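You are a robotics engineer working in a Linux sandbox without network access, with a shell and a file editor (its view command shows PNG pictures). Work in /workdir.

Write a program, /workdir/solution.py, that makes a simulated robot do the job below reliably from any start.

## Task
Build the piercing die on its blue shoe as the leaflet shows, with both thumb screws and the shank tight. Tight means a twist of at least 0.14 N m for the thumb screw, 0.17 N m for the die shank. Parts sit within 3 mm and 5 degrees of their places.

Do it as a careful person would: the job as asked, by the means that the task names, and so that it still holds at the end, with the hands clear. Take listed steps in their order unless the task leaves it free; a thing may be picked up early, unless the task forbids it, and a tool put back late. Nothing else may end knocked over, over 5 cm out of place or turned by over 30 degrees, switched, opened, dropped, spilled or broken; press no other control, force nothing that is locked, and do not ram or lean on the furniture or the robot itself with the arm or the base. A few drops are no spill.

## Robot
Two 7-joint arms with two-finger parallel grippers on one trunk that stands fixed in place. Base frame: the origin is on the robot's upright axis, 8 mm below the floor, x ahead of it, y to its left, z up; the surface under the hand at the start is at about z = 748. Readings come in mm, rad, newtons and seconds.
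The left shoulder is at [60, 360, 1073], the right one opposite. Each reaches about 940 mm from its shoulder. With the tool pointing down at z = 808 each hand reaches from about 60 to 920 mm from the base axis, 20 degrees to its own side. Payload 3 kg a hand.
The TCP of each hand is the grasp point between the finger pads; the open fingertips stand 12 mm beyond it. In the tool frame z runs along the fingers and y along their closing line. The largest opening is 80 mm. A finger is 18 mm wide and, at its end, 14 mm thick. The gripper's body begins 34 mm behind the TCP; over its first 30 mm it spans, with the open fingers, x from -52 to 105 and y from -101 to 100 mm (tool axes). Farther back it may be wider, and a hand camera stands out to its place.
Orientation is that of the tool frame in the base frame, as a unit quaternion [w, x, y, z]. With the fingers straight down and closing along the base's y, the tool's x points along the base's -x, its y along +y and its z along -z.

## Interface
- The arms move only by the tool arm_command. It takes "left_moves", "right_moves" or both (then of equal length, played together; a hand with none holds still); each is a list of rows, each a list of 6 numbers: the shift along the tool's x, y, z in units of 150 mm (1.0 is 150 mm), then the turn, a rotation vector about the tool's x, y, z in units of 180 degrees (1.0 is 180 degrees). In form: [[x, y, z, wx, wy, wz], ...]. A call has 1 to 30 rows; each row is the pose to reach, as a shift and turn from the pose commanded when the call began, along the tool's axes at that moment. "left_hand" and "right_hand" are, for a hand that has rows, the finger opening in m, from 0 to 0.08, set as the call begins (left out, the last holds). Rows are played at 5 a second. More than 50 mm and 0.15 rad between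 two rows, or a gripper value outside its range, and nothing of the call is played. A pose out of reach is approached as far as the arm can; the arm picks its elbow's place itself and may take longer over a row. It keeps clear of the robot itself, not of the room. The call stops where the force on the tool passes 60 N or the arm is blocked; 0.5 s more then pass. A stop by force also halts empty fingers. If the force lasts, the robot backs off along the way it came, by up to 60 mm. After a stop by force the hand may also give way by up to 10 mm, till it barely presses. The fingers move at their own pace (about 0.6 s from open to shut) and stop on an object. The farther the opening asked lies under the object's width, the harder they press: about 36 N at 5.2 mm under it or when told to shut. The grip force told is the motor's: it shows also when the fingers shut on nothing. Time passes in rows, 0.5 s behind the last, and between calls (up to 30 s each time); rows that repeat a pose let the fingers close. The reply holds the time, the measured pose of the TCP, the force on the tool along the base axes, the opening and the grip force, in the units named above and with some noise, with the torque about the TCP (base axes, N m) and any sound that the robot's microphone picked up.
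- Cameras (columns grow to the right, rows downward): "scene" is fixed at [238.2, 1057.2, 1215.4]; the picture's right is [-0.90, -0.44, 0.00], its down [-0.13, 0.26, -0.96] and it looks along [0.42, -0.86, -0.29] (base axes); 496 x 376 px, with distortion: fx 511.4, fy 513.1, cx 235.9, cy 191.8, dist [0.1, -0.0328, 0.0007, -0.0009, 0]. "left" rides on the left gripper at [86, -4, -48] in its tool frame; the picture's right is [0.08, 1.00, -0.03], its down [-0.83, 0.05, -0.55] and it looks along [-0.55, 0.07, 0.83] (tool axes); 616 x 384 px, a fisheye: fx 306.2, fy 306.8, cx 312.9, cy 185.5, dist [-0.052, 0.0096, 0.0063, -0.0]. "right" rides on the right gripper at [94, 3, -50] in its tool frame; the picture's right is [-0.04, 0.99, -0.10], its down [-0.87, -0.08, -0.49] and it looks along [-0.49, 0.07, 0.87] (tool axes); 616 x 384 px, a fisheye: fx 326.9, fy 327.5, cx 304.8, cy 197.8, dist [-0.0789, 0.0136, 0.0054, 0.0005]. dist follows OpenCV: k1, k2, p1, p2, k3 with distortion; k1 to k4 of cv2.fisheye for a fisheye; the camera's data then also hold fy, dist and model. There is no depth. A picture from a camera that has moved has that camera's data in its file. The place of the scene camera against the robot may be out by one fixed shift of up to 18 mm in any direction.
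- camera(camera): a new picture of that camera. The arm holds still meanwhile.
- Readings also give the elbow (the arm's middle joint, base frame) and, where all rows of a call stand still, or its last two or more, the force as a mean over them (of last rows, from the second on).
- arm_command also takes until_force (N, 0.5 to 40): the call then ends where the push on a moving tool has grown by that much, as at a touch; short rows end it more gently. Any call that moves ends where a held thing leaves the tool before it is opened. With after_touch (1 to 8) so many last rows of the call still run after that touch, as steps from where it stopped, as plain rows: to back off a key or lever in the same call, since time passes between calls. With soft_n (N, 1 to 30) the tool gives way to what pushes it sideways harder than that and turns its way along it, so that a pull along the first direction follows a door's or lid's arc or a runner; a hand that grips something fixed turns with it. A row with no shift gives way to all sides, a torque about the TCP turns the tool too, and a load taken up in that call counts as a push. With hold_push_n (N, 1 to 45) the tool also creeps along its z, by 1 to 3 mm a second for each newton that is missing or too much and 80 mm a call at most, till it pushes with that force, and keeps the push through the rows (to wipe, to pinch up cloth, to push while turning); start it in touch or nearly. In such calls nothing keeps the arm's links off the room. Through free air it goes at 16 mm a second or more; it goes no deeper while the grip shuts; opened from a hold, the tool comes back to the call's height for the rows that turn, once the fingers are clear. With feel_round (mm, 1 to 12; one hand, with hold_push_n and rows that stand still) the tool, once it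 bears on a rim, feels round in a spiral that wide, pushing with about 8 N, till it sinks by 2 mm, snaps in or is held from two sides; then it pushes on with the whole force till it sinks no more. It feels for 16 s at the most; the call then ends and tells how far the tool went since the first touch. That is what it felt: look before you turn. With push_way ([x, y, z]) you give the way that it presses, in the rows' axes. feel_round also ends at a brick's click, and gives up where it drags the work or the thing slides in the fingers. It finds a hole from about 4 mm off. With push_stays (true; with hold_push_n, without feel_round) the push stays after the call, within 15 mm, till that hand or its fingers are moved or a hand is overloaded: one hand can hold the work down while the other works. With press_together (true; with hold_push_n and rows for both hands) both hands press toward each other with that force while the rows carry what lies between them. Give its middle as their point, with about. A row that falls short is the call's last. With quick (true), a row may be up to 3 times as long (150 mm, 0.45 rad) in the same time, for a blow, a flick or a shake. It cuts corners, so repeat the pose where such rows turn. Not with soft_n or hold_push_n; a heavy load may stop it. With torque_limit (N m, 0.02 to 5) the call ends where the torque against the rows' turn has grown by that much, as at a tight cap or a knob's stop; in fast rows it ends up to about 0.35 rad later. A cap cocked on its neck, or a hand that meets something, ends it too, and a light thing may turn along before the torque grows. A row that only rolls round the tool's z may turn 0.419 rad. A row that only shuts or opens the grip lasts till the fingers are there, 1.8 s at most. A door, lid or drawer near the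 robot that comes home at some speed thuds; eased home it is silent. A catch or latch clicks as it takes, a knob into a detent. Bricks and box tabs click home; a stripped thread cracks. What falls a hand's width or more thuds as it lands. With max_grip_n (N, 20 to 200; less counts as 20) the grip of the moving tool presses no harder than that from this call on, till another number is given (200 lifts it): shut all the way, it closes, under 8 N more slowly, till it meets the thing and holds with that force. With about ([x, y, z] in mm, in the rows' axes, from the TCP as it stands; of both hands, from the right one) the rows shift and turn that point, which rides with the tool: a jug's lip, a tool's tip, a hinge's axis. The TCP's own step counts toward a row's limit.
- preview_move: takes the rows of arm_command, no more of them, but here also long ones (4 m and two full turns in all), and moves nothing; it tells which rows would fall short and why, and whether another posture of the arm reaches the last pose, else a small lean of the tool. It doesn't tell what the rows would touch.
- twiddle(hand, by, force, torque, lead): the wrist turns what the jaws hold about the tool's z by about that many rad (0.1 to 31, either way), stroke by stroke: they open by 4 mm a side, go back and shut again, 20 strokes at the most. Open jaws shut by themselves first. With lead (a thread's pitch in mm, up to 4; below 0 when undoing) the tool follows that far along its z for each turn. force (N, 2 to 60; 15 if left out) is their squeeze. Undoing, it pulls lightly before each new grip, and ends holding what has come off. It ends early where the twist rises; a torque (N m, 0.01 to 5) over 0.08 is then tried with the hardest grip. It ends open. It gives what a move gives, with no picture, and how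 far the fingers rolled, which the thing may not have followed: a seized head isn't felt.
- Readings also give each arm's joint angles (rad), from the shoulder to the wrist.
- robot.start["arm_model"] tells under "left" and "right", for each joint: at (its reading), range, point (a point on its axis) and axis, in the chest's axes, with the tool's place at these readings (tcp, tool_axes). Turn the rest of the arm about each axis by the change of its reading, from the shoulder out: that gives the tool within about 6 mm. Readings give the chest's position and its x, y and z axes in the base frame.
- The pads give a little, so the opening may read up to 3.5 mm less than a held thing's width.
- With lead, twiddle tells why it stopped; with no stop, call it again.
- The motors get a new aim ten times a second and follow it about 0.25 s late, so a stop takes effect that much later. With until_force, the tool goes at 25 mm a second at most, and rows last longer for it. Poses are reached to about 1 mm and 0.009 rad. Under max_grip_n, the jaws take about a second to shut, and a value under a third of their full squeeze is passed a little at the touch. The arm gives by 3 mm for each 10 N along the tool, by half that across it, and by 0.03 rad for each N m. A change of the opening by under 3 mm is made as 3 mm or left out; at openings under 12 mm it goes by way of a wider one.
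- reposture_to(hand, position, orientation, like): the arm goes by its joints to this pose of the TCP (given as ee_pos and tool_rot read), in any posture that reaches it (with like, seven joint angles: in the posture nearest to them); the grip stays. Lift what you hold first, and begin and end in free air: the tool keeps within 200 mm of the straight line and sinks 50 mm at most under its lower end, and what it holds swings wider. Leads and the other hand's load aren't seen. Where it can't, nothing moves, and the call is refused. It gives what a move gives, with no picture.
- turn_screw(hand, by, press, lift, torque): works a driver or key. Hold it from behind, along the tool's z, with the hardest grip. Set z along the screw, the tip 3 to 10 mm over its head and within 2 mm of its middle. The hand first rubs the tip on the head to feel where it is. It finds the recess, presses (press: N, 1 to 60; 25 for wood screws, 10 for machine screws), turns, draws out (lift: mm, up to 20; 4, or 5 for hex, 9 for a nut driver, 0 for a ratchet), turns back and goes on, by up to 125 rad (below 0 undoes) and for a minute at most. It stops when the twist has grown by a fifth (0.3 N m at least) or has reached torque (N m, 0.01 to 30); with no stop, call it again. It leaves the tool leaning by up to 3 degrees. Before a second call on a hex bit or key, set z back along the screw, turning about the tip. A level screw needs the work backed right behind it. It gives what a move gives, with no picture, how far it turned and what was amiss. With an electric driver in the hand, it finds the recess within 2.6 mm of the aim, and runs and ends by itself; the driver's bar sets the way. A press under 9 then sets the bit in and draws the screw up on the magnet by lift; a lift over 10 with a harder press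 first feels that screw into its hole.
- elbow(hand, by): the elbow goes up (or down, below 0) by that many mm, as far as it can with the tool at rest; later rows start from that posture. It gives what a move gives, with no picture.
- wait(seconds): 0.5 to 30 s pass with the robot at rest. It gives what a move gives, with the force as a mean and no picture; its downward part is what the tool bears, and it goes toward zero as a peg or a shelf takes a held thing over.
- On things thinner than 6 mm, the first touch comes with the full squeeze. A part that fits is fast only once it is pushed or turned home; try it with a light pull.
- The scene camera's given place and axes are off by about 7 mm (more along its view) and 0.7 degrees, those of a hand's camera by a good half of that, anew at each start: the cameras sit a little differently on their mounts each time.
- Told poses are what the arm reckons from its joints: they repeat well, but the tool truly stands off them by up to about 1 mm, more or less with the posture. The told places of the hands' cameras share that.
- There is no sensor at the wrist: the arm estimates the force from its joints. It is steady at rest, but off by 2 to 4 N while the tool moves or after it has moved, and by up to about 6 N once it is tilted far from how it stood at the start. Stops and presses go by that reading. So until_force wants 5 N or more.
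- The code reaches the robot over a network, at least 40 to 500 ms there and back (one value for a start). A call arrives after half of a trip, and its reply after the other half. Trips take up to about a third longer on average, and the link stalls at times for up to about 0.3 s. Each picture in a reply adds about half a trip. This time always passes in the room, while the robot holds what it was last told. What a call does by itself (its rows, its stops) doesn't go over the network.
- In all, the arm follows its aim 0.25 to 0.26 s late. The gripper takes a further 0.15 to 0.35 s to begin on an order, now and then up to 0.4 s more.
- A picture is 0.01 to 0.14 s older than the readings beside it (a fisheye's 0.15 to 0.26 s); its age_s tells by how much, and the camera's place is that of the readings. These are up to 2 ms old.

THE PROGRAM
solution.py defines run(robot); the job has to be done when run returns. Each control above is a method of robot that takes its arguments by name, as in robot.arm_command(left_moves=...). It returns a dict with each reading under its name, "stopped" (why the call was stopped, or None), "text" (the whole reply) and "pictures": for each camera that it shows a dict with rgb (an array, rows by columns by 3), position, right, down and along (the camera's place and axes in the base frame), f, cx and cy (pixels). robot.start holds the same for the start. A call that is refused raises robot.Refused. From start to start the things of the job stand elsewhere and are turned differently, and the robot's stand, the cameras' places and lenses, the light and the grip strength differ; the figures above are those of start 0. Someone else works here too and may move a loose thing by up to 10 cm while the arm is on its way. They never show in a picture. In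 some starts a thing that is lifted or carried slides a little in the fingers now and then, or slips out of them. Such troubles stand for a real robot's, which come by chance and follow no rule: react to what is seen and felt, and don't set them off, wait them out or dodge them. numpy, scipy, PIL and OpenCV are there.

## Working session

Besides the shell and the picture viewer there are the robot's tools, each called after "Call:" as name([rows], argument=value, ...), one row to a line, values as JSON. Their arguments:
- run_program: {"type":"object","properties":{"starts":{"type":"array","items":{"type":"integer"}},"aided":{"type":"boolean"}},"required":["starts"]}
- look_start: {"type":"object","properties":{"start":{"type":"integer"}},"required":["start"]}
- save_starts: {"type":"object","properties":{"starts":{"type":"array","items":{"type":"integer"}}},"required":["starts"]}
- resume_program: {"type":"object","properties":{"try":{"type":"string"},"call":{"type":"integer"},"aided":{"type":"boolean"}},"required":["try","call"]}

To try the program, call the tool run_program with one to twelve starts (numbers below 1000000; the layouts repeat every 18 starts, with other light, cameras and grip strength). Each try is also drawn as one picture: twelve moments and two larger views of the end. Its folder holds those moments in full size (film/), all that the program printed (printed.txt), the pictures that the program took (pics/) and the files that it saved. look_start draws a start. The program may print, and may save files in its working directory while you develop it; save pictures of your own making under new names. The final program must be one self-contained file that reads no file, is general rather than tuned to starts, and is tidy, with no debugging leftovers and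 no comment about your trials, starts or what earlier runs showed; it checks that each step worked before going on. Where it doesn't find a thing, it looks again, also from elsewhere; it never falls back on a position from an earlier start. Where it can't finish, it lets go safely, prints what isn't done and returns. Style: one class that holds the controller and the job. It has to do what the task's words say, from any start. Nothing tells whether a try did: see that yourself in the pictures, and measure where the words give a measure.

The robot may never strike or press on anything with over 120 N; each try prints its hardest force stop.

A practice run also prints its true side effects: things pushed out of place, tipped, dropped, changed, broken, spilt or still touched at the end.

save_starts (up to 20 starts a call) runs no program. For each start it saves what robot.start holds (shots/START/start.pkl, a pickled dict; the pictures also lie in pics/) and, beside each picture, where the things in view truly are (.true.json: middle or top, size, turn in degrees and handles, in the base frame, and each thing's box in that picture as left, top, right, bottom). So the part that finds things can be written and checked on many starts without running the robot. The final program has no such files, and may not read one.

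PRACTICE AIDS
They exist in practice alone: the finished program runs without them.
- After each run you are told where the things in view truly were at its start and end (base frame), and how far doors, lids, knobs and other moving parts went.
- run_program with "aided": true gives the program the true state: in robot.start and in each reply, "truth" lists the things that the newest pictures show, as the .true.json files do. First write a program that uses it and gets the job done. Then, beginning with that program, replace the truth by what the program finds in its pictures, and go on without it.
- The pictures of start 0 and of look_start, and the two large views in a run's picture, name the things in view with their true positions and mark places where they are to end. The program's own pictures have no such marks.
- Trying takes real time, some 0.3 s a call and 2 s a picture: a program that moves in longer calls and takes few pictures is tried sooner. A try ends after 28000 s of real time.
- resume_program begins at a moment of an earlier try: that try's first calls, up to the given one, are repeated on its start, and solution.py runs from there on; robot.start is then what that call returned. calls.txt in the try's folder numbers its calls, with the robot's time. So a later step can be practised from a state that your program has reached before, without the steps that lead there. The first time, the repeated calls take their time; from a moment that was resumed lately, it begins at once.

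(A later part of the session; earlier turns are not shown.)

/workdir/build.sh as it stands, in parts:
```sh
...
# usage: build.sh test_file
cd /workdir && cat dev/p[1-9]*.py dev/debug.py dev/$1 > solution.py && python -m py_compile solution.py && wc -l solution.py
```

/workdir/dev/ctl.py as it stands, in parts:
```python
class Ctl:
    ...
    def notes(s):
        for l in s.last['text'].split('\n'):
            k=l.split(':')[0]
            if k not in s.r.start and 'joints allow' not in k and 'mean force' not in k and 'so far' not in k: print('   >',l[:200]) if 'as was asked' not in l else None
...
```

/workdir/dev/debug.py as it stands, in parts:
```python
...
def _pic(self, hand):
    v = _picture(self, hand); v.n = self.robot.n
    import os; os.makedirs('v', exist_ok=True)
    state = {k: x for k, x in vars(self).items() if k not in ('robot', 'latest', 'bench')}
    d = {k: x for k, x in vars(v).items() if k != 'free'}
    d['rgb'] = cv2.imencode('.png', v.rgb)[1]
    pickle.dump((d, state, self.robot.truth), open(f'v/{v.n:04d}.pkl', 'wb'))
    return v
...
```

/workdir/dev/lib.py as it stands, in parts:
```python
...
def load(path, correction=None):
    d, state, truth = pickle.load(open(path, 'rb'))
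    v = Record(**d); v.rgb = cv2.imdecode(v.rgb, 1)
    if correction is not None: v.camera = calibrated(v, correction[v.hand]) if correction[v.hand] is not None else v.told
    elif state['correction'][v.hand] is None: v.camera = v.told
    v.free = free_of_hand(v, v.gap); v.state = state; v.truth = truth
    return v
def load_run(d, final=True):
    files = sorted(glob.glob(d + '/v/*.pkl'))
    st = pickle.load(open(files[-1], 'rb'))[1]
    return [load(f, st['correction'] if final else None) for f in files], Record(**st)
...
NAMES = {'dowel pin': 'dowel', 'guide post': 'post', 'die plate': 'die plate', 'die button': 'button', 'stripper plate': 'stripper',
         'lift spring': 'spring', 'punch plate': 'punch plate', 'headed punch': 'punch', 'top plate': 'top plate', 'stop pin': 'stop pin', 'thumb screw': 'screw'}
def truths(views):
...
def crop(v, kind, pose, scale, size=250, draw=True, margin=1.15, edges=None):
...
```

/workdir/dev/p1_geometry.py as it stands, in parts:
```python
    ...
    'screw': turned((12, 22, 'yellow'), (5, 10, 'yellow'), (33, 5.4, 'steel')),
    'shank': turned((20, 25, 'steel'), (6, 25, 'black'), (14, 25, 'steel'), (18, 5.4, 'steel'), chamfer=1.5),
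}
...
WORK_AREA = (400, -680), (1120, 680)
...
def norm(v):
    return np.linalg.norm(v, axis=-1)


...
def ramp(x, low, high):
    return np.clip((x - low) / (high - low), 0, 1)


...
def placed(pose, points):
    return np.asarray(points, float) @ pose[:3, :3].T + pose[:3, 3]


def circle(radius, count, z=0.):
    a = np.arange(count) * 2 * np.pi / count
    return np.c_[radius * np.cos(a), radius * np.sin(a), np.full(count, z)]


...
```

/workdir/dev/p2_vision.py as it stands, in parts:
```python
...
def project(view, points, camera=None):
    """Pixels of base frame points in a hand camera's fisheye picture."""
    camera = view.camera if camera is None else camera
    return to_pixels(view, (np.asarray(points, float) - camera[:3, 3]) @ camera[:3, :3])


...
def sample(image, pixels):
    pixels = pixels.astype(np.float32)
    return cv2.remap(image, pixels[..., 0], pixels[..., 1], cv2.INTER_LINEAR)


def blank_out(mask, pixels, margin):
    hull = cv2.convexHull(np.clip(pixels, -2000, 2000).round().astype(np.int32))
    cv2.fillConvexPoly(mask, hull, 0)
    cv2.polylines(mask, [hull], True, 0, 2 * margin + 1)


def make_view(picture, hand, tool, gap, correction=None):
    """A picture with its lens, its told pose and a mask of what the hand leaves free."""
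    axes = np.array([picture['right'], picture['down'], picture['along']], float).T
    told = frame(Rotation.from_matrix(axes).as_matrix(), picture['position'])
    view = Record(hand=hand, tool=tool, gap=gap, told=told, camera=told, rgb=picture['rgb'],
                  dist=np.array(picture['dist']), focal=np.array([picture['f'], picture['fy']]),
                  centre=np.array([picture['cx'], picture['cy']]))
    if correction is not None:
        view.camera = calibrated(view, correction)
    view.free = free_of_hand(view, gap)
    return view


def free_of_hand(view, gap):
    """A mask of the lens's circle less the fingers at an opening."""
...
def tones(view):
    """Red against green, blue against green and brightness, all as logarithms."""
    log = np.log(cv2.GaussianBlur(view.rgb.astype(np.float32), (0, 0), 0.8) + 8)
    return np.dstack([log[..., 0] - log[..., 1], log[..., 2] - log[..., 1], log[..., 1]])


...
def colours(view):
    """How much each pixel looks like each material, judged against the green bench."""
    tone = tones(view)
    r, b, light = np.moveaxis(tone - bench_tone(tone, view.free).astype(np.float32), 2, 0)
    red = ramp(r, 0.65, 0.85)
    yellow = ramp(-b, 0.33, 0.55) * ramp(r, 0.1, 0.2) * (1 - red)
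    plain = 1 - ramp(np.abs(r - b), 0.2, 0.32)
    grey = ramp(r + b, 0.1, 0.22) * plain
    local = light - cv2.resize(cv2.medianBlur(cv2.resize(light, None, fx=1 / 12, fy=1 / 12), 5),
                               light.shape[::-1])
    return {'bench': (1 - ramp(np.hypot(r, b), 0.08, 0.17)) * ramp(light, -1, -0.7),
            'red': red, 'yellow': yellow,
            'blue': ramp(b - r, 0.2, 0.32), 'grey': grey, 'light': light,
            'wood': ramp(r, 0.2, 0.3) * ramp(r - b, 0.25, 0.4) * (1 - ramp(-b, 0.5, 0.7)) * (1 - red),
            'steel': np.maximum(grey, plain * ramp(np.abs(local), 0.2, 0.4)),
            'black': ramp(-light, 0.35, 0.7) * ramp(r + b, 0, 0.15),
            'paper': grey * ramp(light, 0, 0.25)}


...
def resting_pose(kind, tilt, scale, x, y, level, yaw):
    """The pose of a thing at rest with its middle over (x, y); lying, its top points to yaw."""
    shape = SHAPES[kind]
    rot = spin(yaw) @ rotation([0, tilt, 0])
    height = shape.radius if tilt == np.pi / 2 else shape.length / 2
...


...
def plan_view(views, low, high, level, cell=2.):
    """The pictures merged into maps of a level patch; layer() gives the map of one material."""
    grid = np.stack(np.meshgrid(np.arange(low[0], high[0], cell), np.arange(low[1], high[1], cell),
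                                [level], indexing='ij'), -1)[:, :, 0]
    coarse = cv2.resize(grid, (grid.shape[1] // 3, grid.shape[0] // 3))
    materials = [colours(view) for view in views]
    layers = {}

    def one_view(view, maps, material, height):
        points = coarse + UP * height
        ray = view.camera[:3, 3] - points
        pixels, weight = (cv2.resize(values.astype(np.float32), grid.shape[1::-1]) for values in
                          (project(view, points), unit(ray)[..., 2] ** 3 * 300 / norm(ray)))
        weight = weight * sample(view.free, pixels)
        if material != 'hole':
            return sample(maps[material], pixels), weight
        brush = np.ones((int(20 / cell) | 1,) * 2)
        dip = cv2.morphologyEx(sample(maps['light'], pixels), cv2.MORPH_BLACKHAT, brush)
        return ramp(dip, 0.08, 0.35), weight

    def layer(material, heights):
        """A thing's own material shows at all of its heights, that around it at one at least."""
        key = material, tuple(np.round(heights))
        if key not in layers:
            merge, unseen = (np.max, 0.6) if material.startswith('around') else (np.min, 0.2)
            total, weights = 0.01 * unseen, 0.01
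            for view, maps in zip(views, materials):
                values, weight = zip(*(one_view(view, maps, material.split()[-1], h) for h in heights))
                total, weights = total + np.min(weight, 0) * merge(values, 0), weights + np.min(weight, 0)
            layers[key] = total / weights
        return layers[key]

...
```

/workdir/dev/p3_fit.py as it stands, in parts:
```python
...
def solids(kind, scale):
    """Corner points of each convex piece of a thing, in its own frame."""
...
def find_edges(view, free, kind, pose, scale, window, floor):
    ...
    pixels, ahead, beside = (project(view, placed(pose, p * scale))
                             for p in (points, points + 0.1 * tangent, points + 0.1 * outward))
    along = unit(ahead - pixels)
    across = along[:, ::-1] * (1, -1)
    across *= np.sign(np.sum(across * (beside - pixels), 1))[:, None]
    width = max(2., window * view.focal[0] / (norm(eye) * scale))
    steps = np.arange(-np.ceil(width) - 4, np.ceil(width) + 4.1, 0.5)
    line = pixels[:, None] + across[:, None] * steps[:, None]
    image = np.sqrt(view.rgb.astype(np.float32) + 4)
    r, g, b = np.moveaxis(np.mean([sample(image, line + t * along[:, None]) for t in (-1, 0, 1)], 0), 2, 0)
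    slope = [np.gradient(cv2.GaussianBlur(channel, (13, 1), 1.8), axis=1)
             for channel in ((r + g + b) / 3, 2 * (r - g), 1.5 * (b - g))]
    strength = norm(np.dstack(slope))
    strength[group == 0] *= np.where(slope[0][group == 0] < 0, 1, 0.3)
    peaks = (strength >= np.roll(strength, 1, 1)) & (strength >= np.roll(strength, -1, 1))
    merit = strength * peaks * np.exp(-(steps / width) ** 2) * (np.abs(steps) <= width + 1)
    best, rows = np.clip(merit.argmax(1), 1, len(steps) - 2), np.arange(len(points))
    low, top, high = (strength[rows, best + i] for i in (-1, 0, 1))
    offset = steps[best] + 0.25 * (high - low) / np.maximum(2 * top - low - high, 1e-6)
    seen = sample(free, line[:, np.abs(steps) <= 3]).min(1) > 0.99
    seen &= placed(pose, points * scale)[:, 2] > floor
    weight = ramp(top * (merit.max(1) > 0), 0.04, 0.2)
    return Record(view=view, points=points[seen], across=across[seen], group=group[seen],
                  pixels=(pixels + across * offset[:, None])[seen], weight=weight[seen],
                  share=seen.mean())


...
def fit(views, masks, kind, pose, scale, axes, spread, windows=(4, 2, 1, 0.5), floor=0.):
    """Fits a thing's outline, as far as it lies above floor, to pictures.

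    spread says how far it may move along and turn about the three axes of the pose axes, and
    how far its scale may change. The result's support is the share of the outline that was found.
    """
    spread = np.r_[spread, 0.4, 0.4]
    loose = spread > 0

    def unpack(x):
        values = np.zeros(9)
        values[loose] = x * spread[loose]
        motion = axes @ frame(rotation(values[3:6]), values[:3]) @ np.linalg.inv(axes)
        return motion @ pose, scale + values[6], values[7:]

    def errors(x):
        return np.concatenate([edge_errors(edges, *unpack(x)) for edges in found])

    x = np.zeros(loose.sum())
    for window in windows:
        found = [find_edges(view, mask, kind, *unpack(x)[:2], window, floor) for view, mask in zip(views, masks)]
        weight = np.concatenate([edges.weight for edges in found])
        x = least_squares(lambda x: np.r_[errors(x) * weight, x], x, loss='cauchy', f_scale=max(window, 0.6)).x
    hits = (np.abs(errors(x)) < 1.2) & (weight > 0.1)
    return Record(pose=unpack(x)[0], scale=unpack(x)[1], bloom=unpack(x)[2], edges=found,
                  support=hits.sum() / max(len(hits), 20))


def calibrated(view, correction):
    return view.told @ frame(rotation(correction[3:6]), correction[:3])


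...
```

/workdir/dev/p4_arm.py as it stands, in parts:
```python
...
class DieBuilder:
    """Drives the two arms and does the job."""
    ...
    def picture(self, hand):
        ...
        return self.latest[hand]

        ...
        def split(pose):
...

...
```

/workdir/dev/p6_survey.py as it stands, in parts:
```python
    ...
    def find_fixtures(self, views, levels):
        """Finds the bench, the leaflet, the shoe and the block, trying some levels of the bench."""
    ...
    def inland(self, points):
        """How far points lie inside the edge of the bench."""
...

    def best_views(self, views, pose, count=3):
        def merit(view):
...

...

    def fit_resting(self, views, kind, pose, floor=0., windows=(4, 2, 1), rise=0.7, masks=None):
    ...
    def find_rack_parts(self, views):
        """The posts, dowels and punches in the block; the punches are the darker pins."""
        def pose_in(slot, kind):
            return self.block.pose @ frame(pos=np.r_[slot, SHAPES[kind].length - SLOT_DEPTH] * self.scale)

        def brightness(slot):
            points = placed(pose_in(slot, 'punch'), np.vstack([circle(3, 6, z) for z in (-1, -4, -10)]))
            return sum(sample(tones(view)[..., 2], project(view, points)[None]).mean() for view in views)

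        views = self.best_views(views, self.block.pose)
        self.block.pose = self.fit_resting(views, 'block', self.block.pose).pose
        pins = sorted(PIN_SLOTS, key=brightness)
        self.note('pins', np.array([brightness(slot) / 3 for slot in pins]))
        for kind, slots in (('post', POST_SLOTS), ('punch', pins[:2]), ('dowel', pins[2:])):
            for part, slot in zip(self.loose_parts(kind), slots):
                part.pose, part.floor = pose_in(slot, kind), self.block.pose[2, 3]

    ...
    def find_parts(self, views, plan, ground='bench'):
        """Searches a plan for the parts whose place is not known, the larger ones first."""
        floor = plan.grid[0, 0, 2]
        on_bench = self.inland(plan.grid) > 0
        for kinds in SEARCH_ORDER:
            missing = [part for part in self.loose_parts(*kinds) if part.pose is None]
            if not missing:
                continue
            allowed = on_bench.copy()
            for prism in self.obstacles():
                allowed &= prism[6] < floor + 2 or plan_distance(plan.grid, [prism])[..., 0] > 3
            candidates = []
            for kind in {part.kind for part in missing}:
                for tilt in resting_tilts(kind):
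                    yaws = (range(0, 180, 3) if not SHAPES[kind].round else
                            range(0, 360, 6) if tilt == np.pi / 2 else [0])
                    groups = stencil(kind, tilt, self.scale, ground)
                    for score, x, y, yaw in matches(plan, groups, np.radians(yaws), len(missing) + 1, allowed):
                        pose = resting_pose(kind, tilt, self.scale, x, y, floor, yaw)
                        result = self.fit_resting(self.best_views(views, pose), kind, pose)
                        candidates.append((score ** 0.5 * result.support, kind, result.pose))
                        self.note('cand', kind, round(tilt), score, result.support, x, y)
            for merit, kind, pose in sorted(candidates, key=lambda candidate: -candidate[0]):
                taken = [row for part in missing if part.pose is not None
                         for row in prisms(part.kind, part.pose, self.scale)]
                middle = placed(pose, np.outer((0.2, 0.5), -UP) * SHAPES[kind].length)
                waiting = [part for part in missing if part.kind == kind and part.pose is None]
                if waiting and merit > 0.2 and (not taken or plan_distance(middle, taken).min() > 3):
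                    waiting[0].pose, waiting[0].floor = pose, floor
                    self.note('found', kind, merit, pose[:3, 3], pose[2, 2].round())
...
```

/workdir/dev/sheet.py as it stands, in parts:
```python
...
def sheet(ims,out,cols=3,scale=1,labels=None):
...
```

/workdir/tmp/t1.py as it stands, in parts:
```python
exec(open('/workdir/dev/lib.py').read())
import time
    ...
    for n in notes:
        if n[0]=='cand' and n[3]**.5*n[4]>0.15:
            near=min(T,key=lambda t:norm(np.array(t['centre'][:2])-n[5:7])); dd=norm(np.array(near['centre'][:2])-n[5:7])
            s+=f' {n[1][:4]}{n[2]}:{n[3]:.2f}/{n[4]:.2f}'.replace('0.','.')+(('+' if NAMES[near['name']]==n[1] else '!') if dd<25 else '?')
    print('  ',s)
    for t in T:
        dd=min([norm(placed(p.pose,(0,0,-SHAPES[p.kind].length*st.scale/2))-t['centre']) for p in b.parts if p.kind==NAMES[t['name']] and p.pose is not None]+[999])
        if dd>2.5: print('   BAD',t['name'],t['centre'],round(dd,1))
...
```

```bash
cd /workdir; python - <<'EOF'
s=open('dev/lib.py').read()
s=s.replace("'thumb screw': 'screw'}","'thumb screw': 'screw', 'die shank': 'shank'}\nimport collections; NAMES = collections.defaultdict(lambda: 'other', NAMES)")
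s=s.replace("    v.free = free_of_hand(v, v.gap);","    v.shades, v.grain = shades(v.rgb)\n    v.free = free_of_hand(v, v.gap);")
open('dev/lib.py','w').write(s)
s=open('dev/debug.py').read()
s=s.replace("if k != 'free'}","if k not in ('free', 'shades')}").replace("('robot', 'latest', 'bench')","('robot', 'latest')")
open('dev/debug.py','w').write(s)
s=open('dev/p2_vision.py').read()
s=s.replace("""    local = light - cv2.resize(cv2.medianBlur(cv2.resize(light, None, fx=1 / 12, fy=1 / 12), 5),
                               light.shape[::-1])
    return {'bench': (1 - ramp(np.hypot(r, b), 0.08, 0.17)) * ramp(light, -1, -0.7),
            'red': red, 'yellow': yellow,
            'blue'""","""    bench = (1 - ramp(np.hypot(r, b), 0.08, 0.17)) * ramp(light, -1, -0.7)
    local = light - cv2.blur(light * bench, (61, 61)) / (cv2.blur(bench, (61, 61)) + 1e-3)
    return {'bench': bench, 'red': red, 'yellow': yellow,
            'blue'""")
s=s.replace("""def make_view(""",'''def shades(rgb):
    """Brightness and two colour differences for finding edges, and their usual slope from grain."""
    r, g, b = np.moveaxis(np.sqrt(rgb.astype(np.float32) + 4), 2, 0)
    image = cv2.GaussianBlur(np.dstack([(r + g + b) / 3, 2 * (r - g), 1.5 * (b - g)]), (0, 0), 0.85)
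    return image, np.median(norm(np.gradient(image[60:-60, 100:-100], axis=1)))


def make_view(''')
s=s.replace("    view.free = free_of_hand(view, gap)\n","    view.free = free_of_hand(view, gap)\n    view.shades, view.grain = shades(view.rgb)\n")
open('dev/p2_vision.py','w').write(s)
s=open('dev/p3_fit.py').read()
a=s.index("    image = np.sqrt(view.rgb"); b=s.index("    peaks = ")
s=s[:a]+"""    slope = np.gradient(np.mean([sample(view.shades, line + t * along[:, None]) for t in (-1, 0, 1)], 0), 0.5, axis=1)
    strength = norm(slope) / view.grain
    strength[group == 0] *= np.where(slope[group == 0, :, 0] < 0, 1, 0.3)
"""+s[b:]
s=s.replace("weight = ramp(top * (merit.max(1) > 0), 0.04, 0.2)","weight = ramp(top * (merit.max(1) > 0), 1, 5)")
s=s.replace("(weight > 0.1)","(weight > 0.3)")
s=s.replace("""    low, top, high = (strength[rows, best + i] for i in (-1, 0, 1))
    offset = steps[best] + 0.25 * (high - low) / np.maximum(2 * top - low - high, 1e-6)""","""    low, top, high = (strength[rows, best + i] for i in (-2, 0, 2))
    offset = steps[best] + np.clip(0.5 * (high - low) / np.maximum(2 * top - low - high, 1e-6), -0.5, 0.5)""")
s=s.replace("np.clip(merit.argmax(1), 1, len(steps) - 2)","np.clip(merit.argmax(1), 2, len(steps) - 3)")
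open('dev/p3_fit.py','w').write(s)
s=open('tmp/t1.py').read()
s=s.replace("n[3]**.5*n[4]>0.15","0.17<n[3]**.5*n[4]<0.6").replace("    for t in T:\n","    print('   others',[(t['name'],t['size']) for t in T if NAMES[t['name']] in ('other','shank')],[round(float(v.grain),3) for v in views[1:3]])\n    for t in T:\n")
open('tmp/t1.py','w').write(s)
EOF
python tmp/t1.py 0 > tmp/o0 & python tmp/t1.py 1 > tmp/o1; wait; cat tmp/o0 tmp/o1 | grep -v leaflet
```

```text
    top 0:.20/.41? top 0:.19/.47? punc0:.28/.50? punc0:.23/.40? die 0:.16/.46? stri0:.17/.43? spri0:.21/.40+ spri2:.46/.33+ spri2:.36/.32+ scre0:.32/.38! scre0:.30/.41+ scre0:.28/.40! scre3:.52/.44+ scre3:.40/.39! scre3:.39/.46? stop3:.51/.44+ shan0:.95/.40? shan2:.22/.42? shan2:.21/.55? shan3:.89/.42? shan3:.89/.19? butt2:.80/.61+ butt2:.78/.63+ butt2:.26/.42?
   others [] [0.054, 0.079]
    top 0:.19/.46? punc0:.24/.39? punc0:.22/.42! spri0:.20/.54+ spri2:.47/.54+ spri2:.36/.29+ spri2:.35/.49+ scre0:.45/.26? scre0:.43/.32? scre3:.41/.34? scre3:.39/.48+ stop0:.43/.78+ stop2:.12/.60+ stop3:.19/.51+ shan0:.97/.23? shan0:.97/.36? shan2:.29/.80? shan2:.26/.39? shan3:.90/.38? shan3:.69/.46? butt0:.65/.69+ butt2:.84/.61+ butt2:.49/.56+ butt2:.28/.40?
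   others [] [0.042, 0.055]
    top 0:.25/.36? top 0:.20/.44? punc0:.26/.39? punc0:.25/.41? spri0:.19/.40+ spri2:.46/.41+ spri2:.41/.31+ spri2:.37/.35+ scre0:.33/.48! scre0:.27/.33? scre0:.26/.39! scre2:.25/.97+ scre2:.23/.86? scre2:.19/.50? scre3:.42/.34? scre3:.42/.51! scre3:.38/.53! stop2:.24/.47+ stop3:.48/.48+ shan0:.95/.36? shan0:.95/.20? shan2:.33/.80? shan3:.86/.40? shan3:.80/.35? butt2:.70/.67+ butt2:.25/.47?
   others [] [0.071, 0.065]
    top 0:.21/.41? punc0:.26/.40? punc0:.24/.43? spri2:.60/.38+ spri2:.59/.46+ spri2:.56/.43+ scre0:.32/.55! scre0:.32/.31+ scre0:.30/.55! scre2:.13/.51? scre3:.53/.55+ scre3:.33/.46! scre3:.32/.39! stop3:.49/.46+ shan0:.97/.38? shan0:.97/.37? shan2:.35/.59? shan2:.26/.37? shan3:.96/.51? shan3:.91/.36? butt0:.36/.87+ butt0:.19/.43? butt2:.79/.65+ butt2:.59/.63+ butt2:.22/.42?
   others [] [0.047, 0.057]
    top 0:.20/.43? top 0:.19/.45? punc0:.28/.53? punc0:.26/.42? spri0:.22/.42+ spri2:.59/.42+ spri2:.46/.33+ spri2:.46/.51+ scre0:.45/.34+ scre0:.40/.43! scre0:.32/.42! scre3:.71/.50+ scre3:.58/.46? scre3:.42/.30? stop3:.64/.42+ shan0:.96/.33? shan0:.96/.27? shan2:.21/.62? shan3:.86/.49? shan3:.83/.45? butt2:.52/.65+ butt2:.26/.75+
   others [] [0.045, 0.07]
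    punc0:.25/.46? punc0:.23/.43! top 0:.23/.37? top 0:.22/.40? spri2:.44/.48+ spri2:.38/.44+ scre0:.47/.36? scre0:.42/.49! scre0:.33/.37? scre2:.39/.90? scre2:.36/.90+ scre2:.14/.48? scre3:.37/.38! scre3:.34/.34! stop3:.44/.48+ shan0:.96/.37? shan0:.96/.27? shan2:.34/.82? shan3:.76/.47? shan3:.69/.53? butt0:.22/.45!
   others [] [0.067, 0.044]
   BAD lift spring [822.0, -297.0, 760.0] 2.6
    punc0:.25/.43? top 0:.23/.37? top 0:.22/.44? spri0:.22/.43+ spri2:.61/.29+ spri2:.45/.42+ scre0:.30/.35! scre0:.23/.53! scre3:.55/.49+ scre3:.40/.39+ scre3:.40/.45! stop2:.16/.43+ stop2:.14/.45+ stop3:.32/.38+ stop3:.29/.42+ shan0:.97/.22? shan0:.97/.26? shan2:.37/.52? shan2:.30/.76+ shan3:.84/.36+ shan3:.67/.44+ butt2:.77/.63+ butt2:.73/.70+
   others [('die shank', [24.0, 24.0, 54.0])] [0.045, 0.05]
   BAD stripper plate [478.0, -424.0, 755.0] 999
    punc0:.22/.38? punc0:.21/.38! top 0:.21/.41? top 0:.20/.47? die 0:.76/.68! spri0:.27/.84+ spri2:.64/.72+ spri2:.51/.52+ scre0:.92/.56? scre0:.65/.49! scre0:.47/.41? scre2:.36/.89+ scre2:.12/.53? scre3:.40/.37! scre3:.29/.50? stop2:.23/.53+ stop3:.54/.48+ stop3:.31/.37+ shan0:.98/.30? shan0:.97/.31? shan3:.93/.31? shan3:.93/.25? butt0:.16/.56! butt2:.24/.61!
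   others [] [0.056, 0.063]
   BAD dowel pin [645.0, 462.0, 769.0] 92.4
   BAD die button [487.0, 510.0, 752.0] 373.7
   BAD lift spring [521.0, 279.0, 776.0] 27.3
   BAD headed punch [646.0, 369.0, 771.0] 46.7
   BAD thumb screw [830.0, 338.0, 755.0] 240.7
    punc0:.25/.43? punc0:.25/.37? top 0:.21/.40? top 0:.19/.48? spri0:.21/.44+ spri2:.57/.35+ spri2:.53/.34+ spri2:.40/.40+ scre0:.56/.37? scre0:.50/.28? scre0:.41/.49! scre2:.27/.47! scre3:.67/.53+ scre3:.57/.50+ scre3:.54/.32! stop3:.49/.45+ shan0:.97/.37? shan0:.97/.27? shan2:.30/.50? shan3:.97/.39? shan3:.65/.46? butt2:.87/.63+ butt2:.72/.64+ butt2:.25/.47!
   others [] [0.038, 0.038]
   BAD dowel pin [749.0, 411.0, 765.0] 93.4
   BAD lift spring [825.0, -101.0, 773.0] 2.8
   BAD headed punch [759.0, 318.0, 768.0] 47.0
```

View /workdir/tmp/b1.png

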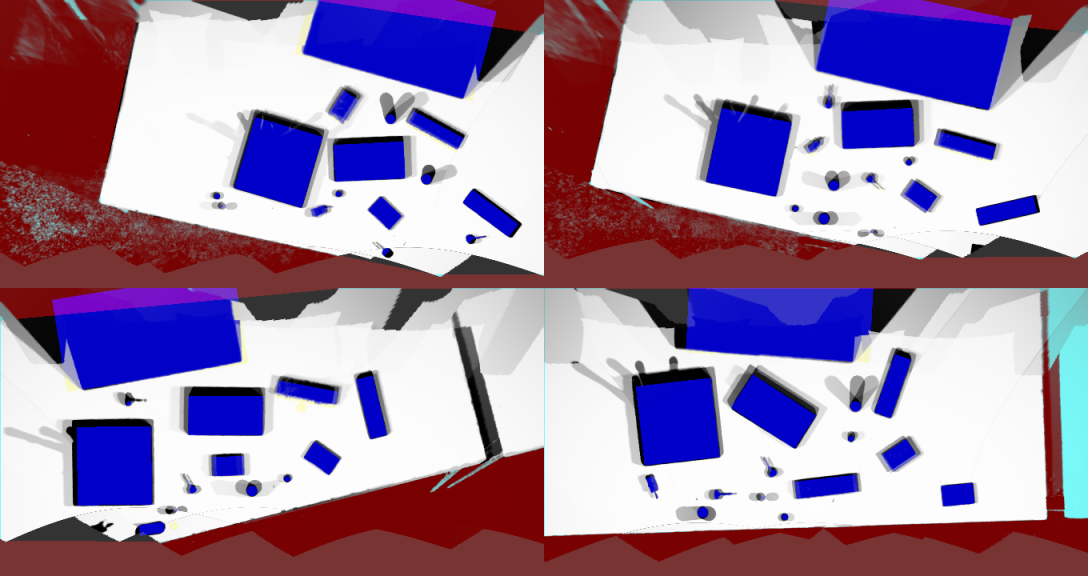

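```bash
cd /workdir; grep leaflet tmp/o1; cat > tmp/t4.py <<'EOF'
exec(open('/workdir/dev/lib.py').read())
KINDS=['dowel']*2+['die plate']+['button']*2+['stop pin','stripper']+['screw']*2+['post']*2+['spring']*2+['punch plate']+['punch']*2+['top plate','shank']
ims=[];lab=[]
for d in ('runs/012_start186','runs/012_start188','runs/012_start180'):
    views,st=load_run(d); T=truths(views)
    b=DieBuilder.__new__(DieBuilder); vars(b).update(vars(st)); notes=[]
    b.note=lambda *a: notes.append(a)
    b.parts=[Record(kind=k,pose=None,seat=None) for k in KINDS]; b.things=b.things[:3]+b.parts
    b.find_fixtures(views[:4],[st.level])
    b.find_rack_parts(views[:4])
    for v in b.best_views(views[:4],b.block.pose)[1:]: ims.append(crop(v,'block',b.block.pose,b.scale,200)); lab.append('')
    plan=plan_view(views[:4],*WORK_AREA,st.level)
    b.find_parts(views[:4],plan)
    c=[n for n in notes if n[0]=='cand' and n[1]=='shank']
    for n in c[:4]:
        pose=resting_pose('shank',0,b.scale,n[5],n[6],b.level,0)
        v=b.best_views(views[:4],pose)[-1]
        ims.append(crop(v,'shank',pose,b.scale,200,margin=3)); lab.append(f'{n[2]} {n[3]:.2f} {n[4]:.2f} {n[5]} {n[6]}')
sheet(ims,'tmp/a.png',6,1,lab)
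EOF
python tmp/t4.py
```

```text
181 3.6 6.8 [('leaflet', 0.77, -105), ('shoe', 0.85, -87), ('block', 0.74, -108)] [array([3.74, 3.77, 4.36, 4.38], dtype=float32)]
183 3.4 7.1 [('leaflet', 0.79, -102), ('shoe', 0.76, -87), ('block', 0.83, -102)] [array([3.55, 3.56, 4.34, 4.37], dtype=float32)]
186 2.5 7.1 [('leaflet', 0.77, -81), ('shoe', 0.79, -90), ('block', 0.77, -90)] [array([2.47, 2.96, 3.67, 4.3 ], dtype=float32)]
188 2.6 7.1 [('leaflet', 0.45, -93), ('shoe', 0.81, -123), ('block', 0.74, -84)] [array([2.95, 3.07, 3.82, 4.57], dtype=float32)]
```

View /workdir/tmp/a.png

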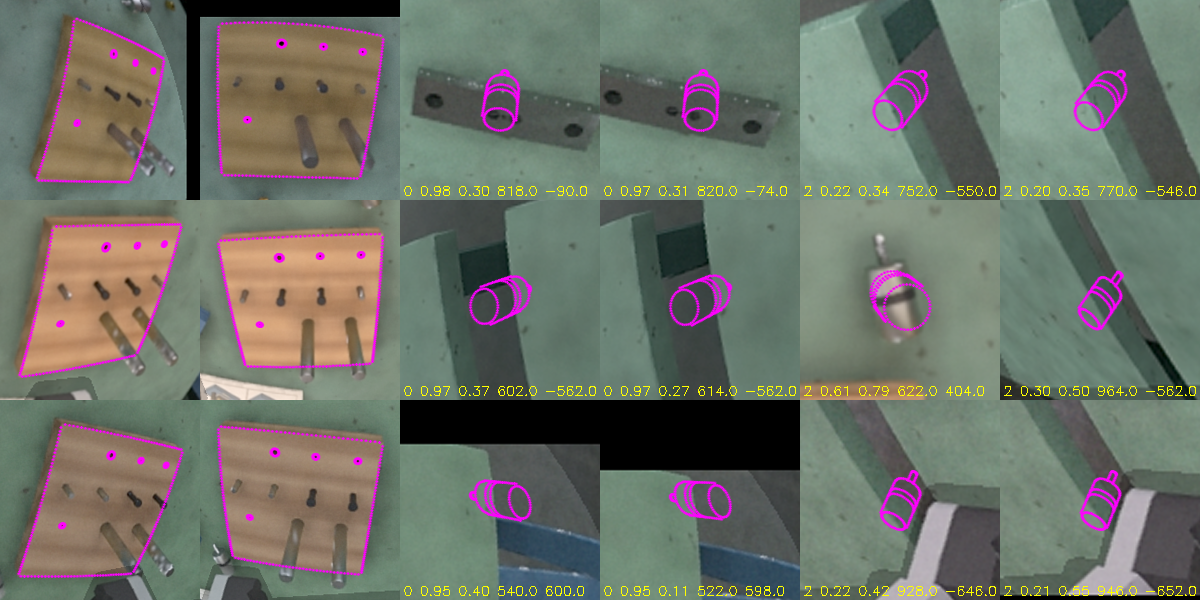

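```bash
cd /workdir; python - <<'EOF'
s=open('dev/p2_vision.py').read()
s=s.replace("    view.shades, view.grain = shades(view.rgb)\n","    view.shades, view.grain = shades(view.rgb)\n    view.colours = colours(view)\n")
s=s.replace("    materials = [colours(view) for view in views]\n","")
s=s.replace("def one_view(view, maps, material, height)","def one_view(view, material, height)").replace("sample(maps[material], pixels)","sample(view.colours[material], pixels)").replace("sample(maps['light'], pixels)","sample(view.colours['light'], pixels)")
s=s.replace("for view, maps in zip(views, materials):","for view in views:").replace("one_view(view, maps, material.split()","one_view(view, material.split()")
open('dev/p2_vision.py','w').write(s)
s=open('dev/lib.py').read()
s=s.replace("v.state = state;","v.colours = colours(v); v.state = state;")
open('dev/lib.py','w').write(s)
s=open('dev/debug.py').read()
s=s.replace("('free', 'shades')","('free', 'shades', 'colours')")
open('dev/debug.py','w').write(s)
s=open('dev/p3_fit.py').read()
s=s.replace('''def calibrated(''','''def surrounded(view, kind, pose, scale, ground):
    """The share of ground in a line that runs round a thing in a picture."""
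    inner, outer = np.ones_like(view.free), np.ones_like(view.free)
    for solid in solids(kind, scale):
        for mask, margin in ((inner, 3), (outer, 6)):
            blank_out(mask, project(view, placed(pose, solid)), margin)
    line = (inner - outer) * view.free
    return ((line * view.colours[ground]).sum() + 5) / (line.sum() + 10)


def calibrated(''')
s=s.replace("(weight > 0.3)","(weight > 0.4)")
open('dev/p3_fit.py','w').write(s)
s=open('dev/p6_survey.py').read()
s=s.replace("""            points = placed(pose_in(slot, 'punch'), np.vstack([circle(3, 6, z) for z in (-1, -4, -10)]))
            return sum(sample(tones(view)[..., 2], project(view, points)[None]).mean() for view in views)

        views = self.best_views(views, self.block.pose)
        self.block.pose = self.fit_resting(views, 'block', self.block.pose).pose""","""            pose = pose_in(slot, 'punch')
            points = placed(pose, np.vstack([circle(3, 6, z) for z in (-1, -4, -10)]))
            return np.mean([sample(view.colours['light'], project(view, points)[None])
                            for view in self.best_views(views, pose, 2)])

        self.block.pose = self.fit_resting(self.best_views(views, self.block.pose), 'block', self.block.pose).pose""")
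s=s.replace("brightness(slot) / 3","brightness(slot)")
s=s.replace("""                        result = self.fit_resting(self.best_views(views, pose), kind, pose)
                        candidates.append((score ** 0.5 * result.support, kind, result.pose))
                        self.note('cand', kind, round(tilt), score, result.support, x, y)""","""                        best = self.best_views(views, pose, 2)
                        result = self.fit_resting(best, kind, pose)
                        alone = max(surrounded(view, kind, result.pose, self.scale, ground) for view in best)
                        candidates.append((score ** 0.3 * alone * ramp(result.support, 0.25, 1), kind, result.pose))
                        self.note('cand', kind, round(tilt), score, result.support, x, y, alone, candidates[-1][0])""")
s=s.replace("self.inland(plan.grid) > 0","self.inland(plan.grid) > 3")
open('dev/p6_survey.py','w').write(s)
s=open('dev/p1_geometry.py').read()
s=s.replace("(18, 5.4, 'steel'), chamfer=1.5","(17, 5.4, 'steel'), chamfer=1.5")
open('dev/p1_geometry.py','w').write(s)
s=open('tmp/t1.py').read()
s=s.replace("0.17<n[3]**.5*n[4]<0.6","0.17<n[8]<0.55").replace("{n[3]:.2f}/{n[4]:.2f}","{n[8]:.2f}")
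s=s.replace("    print('   others'","    0 and print('   others'")
open('tmp/t1.py','w').write(s)
EOF
python tmp/t1.py 0 > tmp/o0 & python tmp/t1.py 1 > tmp/o1; wait; cat tmp/o0 tmp/o1 | grep -v leaflet
```

```text
    die 0:.52! scre0:.21+ scre3:.26+ scre3:.19? shan2:.22? shan3:.32? butt2:.42+ butt2:.49+
    die 0:.54! spri2:.26+ stop0:.36+ stop2:.19+ shan2:.49? shan2:.24? butt0:.55+ butt2:.54+ butt2:.50+ butt2:.18?
   BAD stop pin [847.0, 255.0, 760.0] 2.9
   BAD thumb screw [609.0, 173.0, 753.0] 2.5
    spri2:.18+ scre2:.50? scre3:.29! stop3:.29+ shan2:.54? shan3:.22? shan3:.24? butt2:.47+ butt2:.44+
    die 0:.52! spri2:.17+ scre0:.17+ scre3:.35+ stop3:.28+ stop3:.19+ shan2:.31? shan3:.29?
   BAD die button [643.0, -166.0, 740.0] 6.0
    punc0:.19? scre0:.17! scre3:.28+ scre3:.20? stop3:.26+ shan2:.34? shan3:.19? butt2:.46+ butt2:.37+
    die 0:.54! spri2:.23+ spri2:.26+ stop3:.32+ shan2:.54? shan3:.29?
    scre3:.25+ stop2:.17+ shan2:.28? shan2:.55+ butt2:.48+ butt2:.49+
   BAD stripper plate [478.0, -424.0, 755.0] 999
   BAD lift spring [572.0, -21.0, 780.0] 2.5
   BAD thumb screw [871.0, -34.0, 760.0] 3.0
    die 0:.50! spri0:.52+ spri2:.54+ spri2:.26+ scre0:.34? scre0:.23! stop2:.35+ stop3:.33+
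   BAD die button [487.0, 510.0, 752.0] 570.8
   BAD stripper plate [692.0, -126.0, 750.0] 3.1
   BAD lift spring [521.0, 279.0, 776.0] 27.3
    top 0:.19? scre3:.33+ scre3:.24+ stop3:.26+ shan2:.21? shan3:.18? shan3:.23? butt2:.35+ butt2:.34+
   BAD lift spring [825.0, -101.0, 773.0] 3.7
   BAD thumb screw [672.0, 115.0, 752.0] 3.4
```

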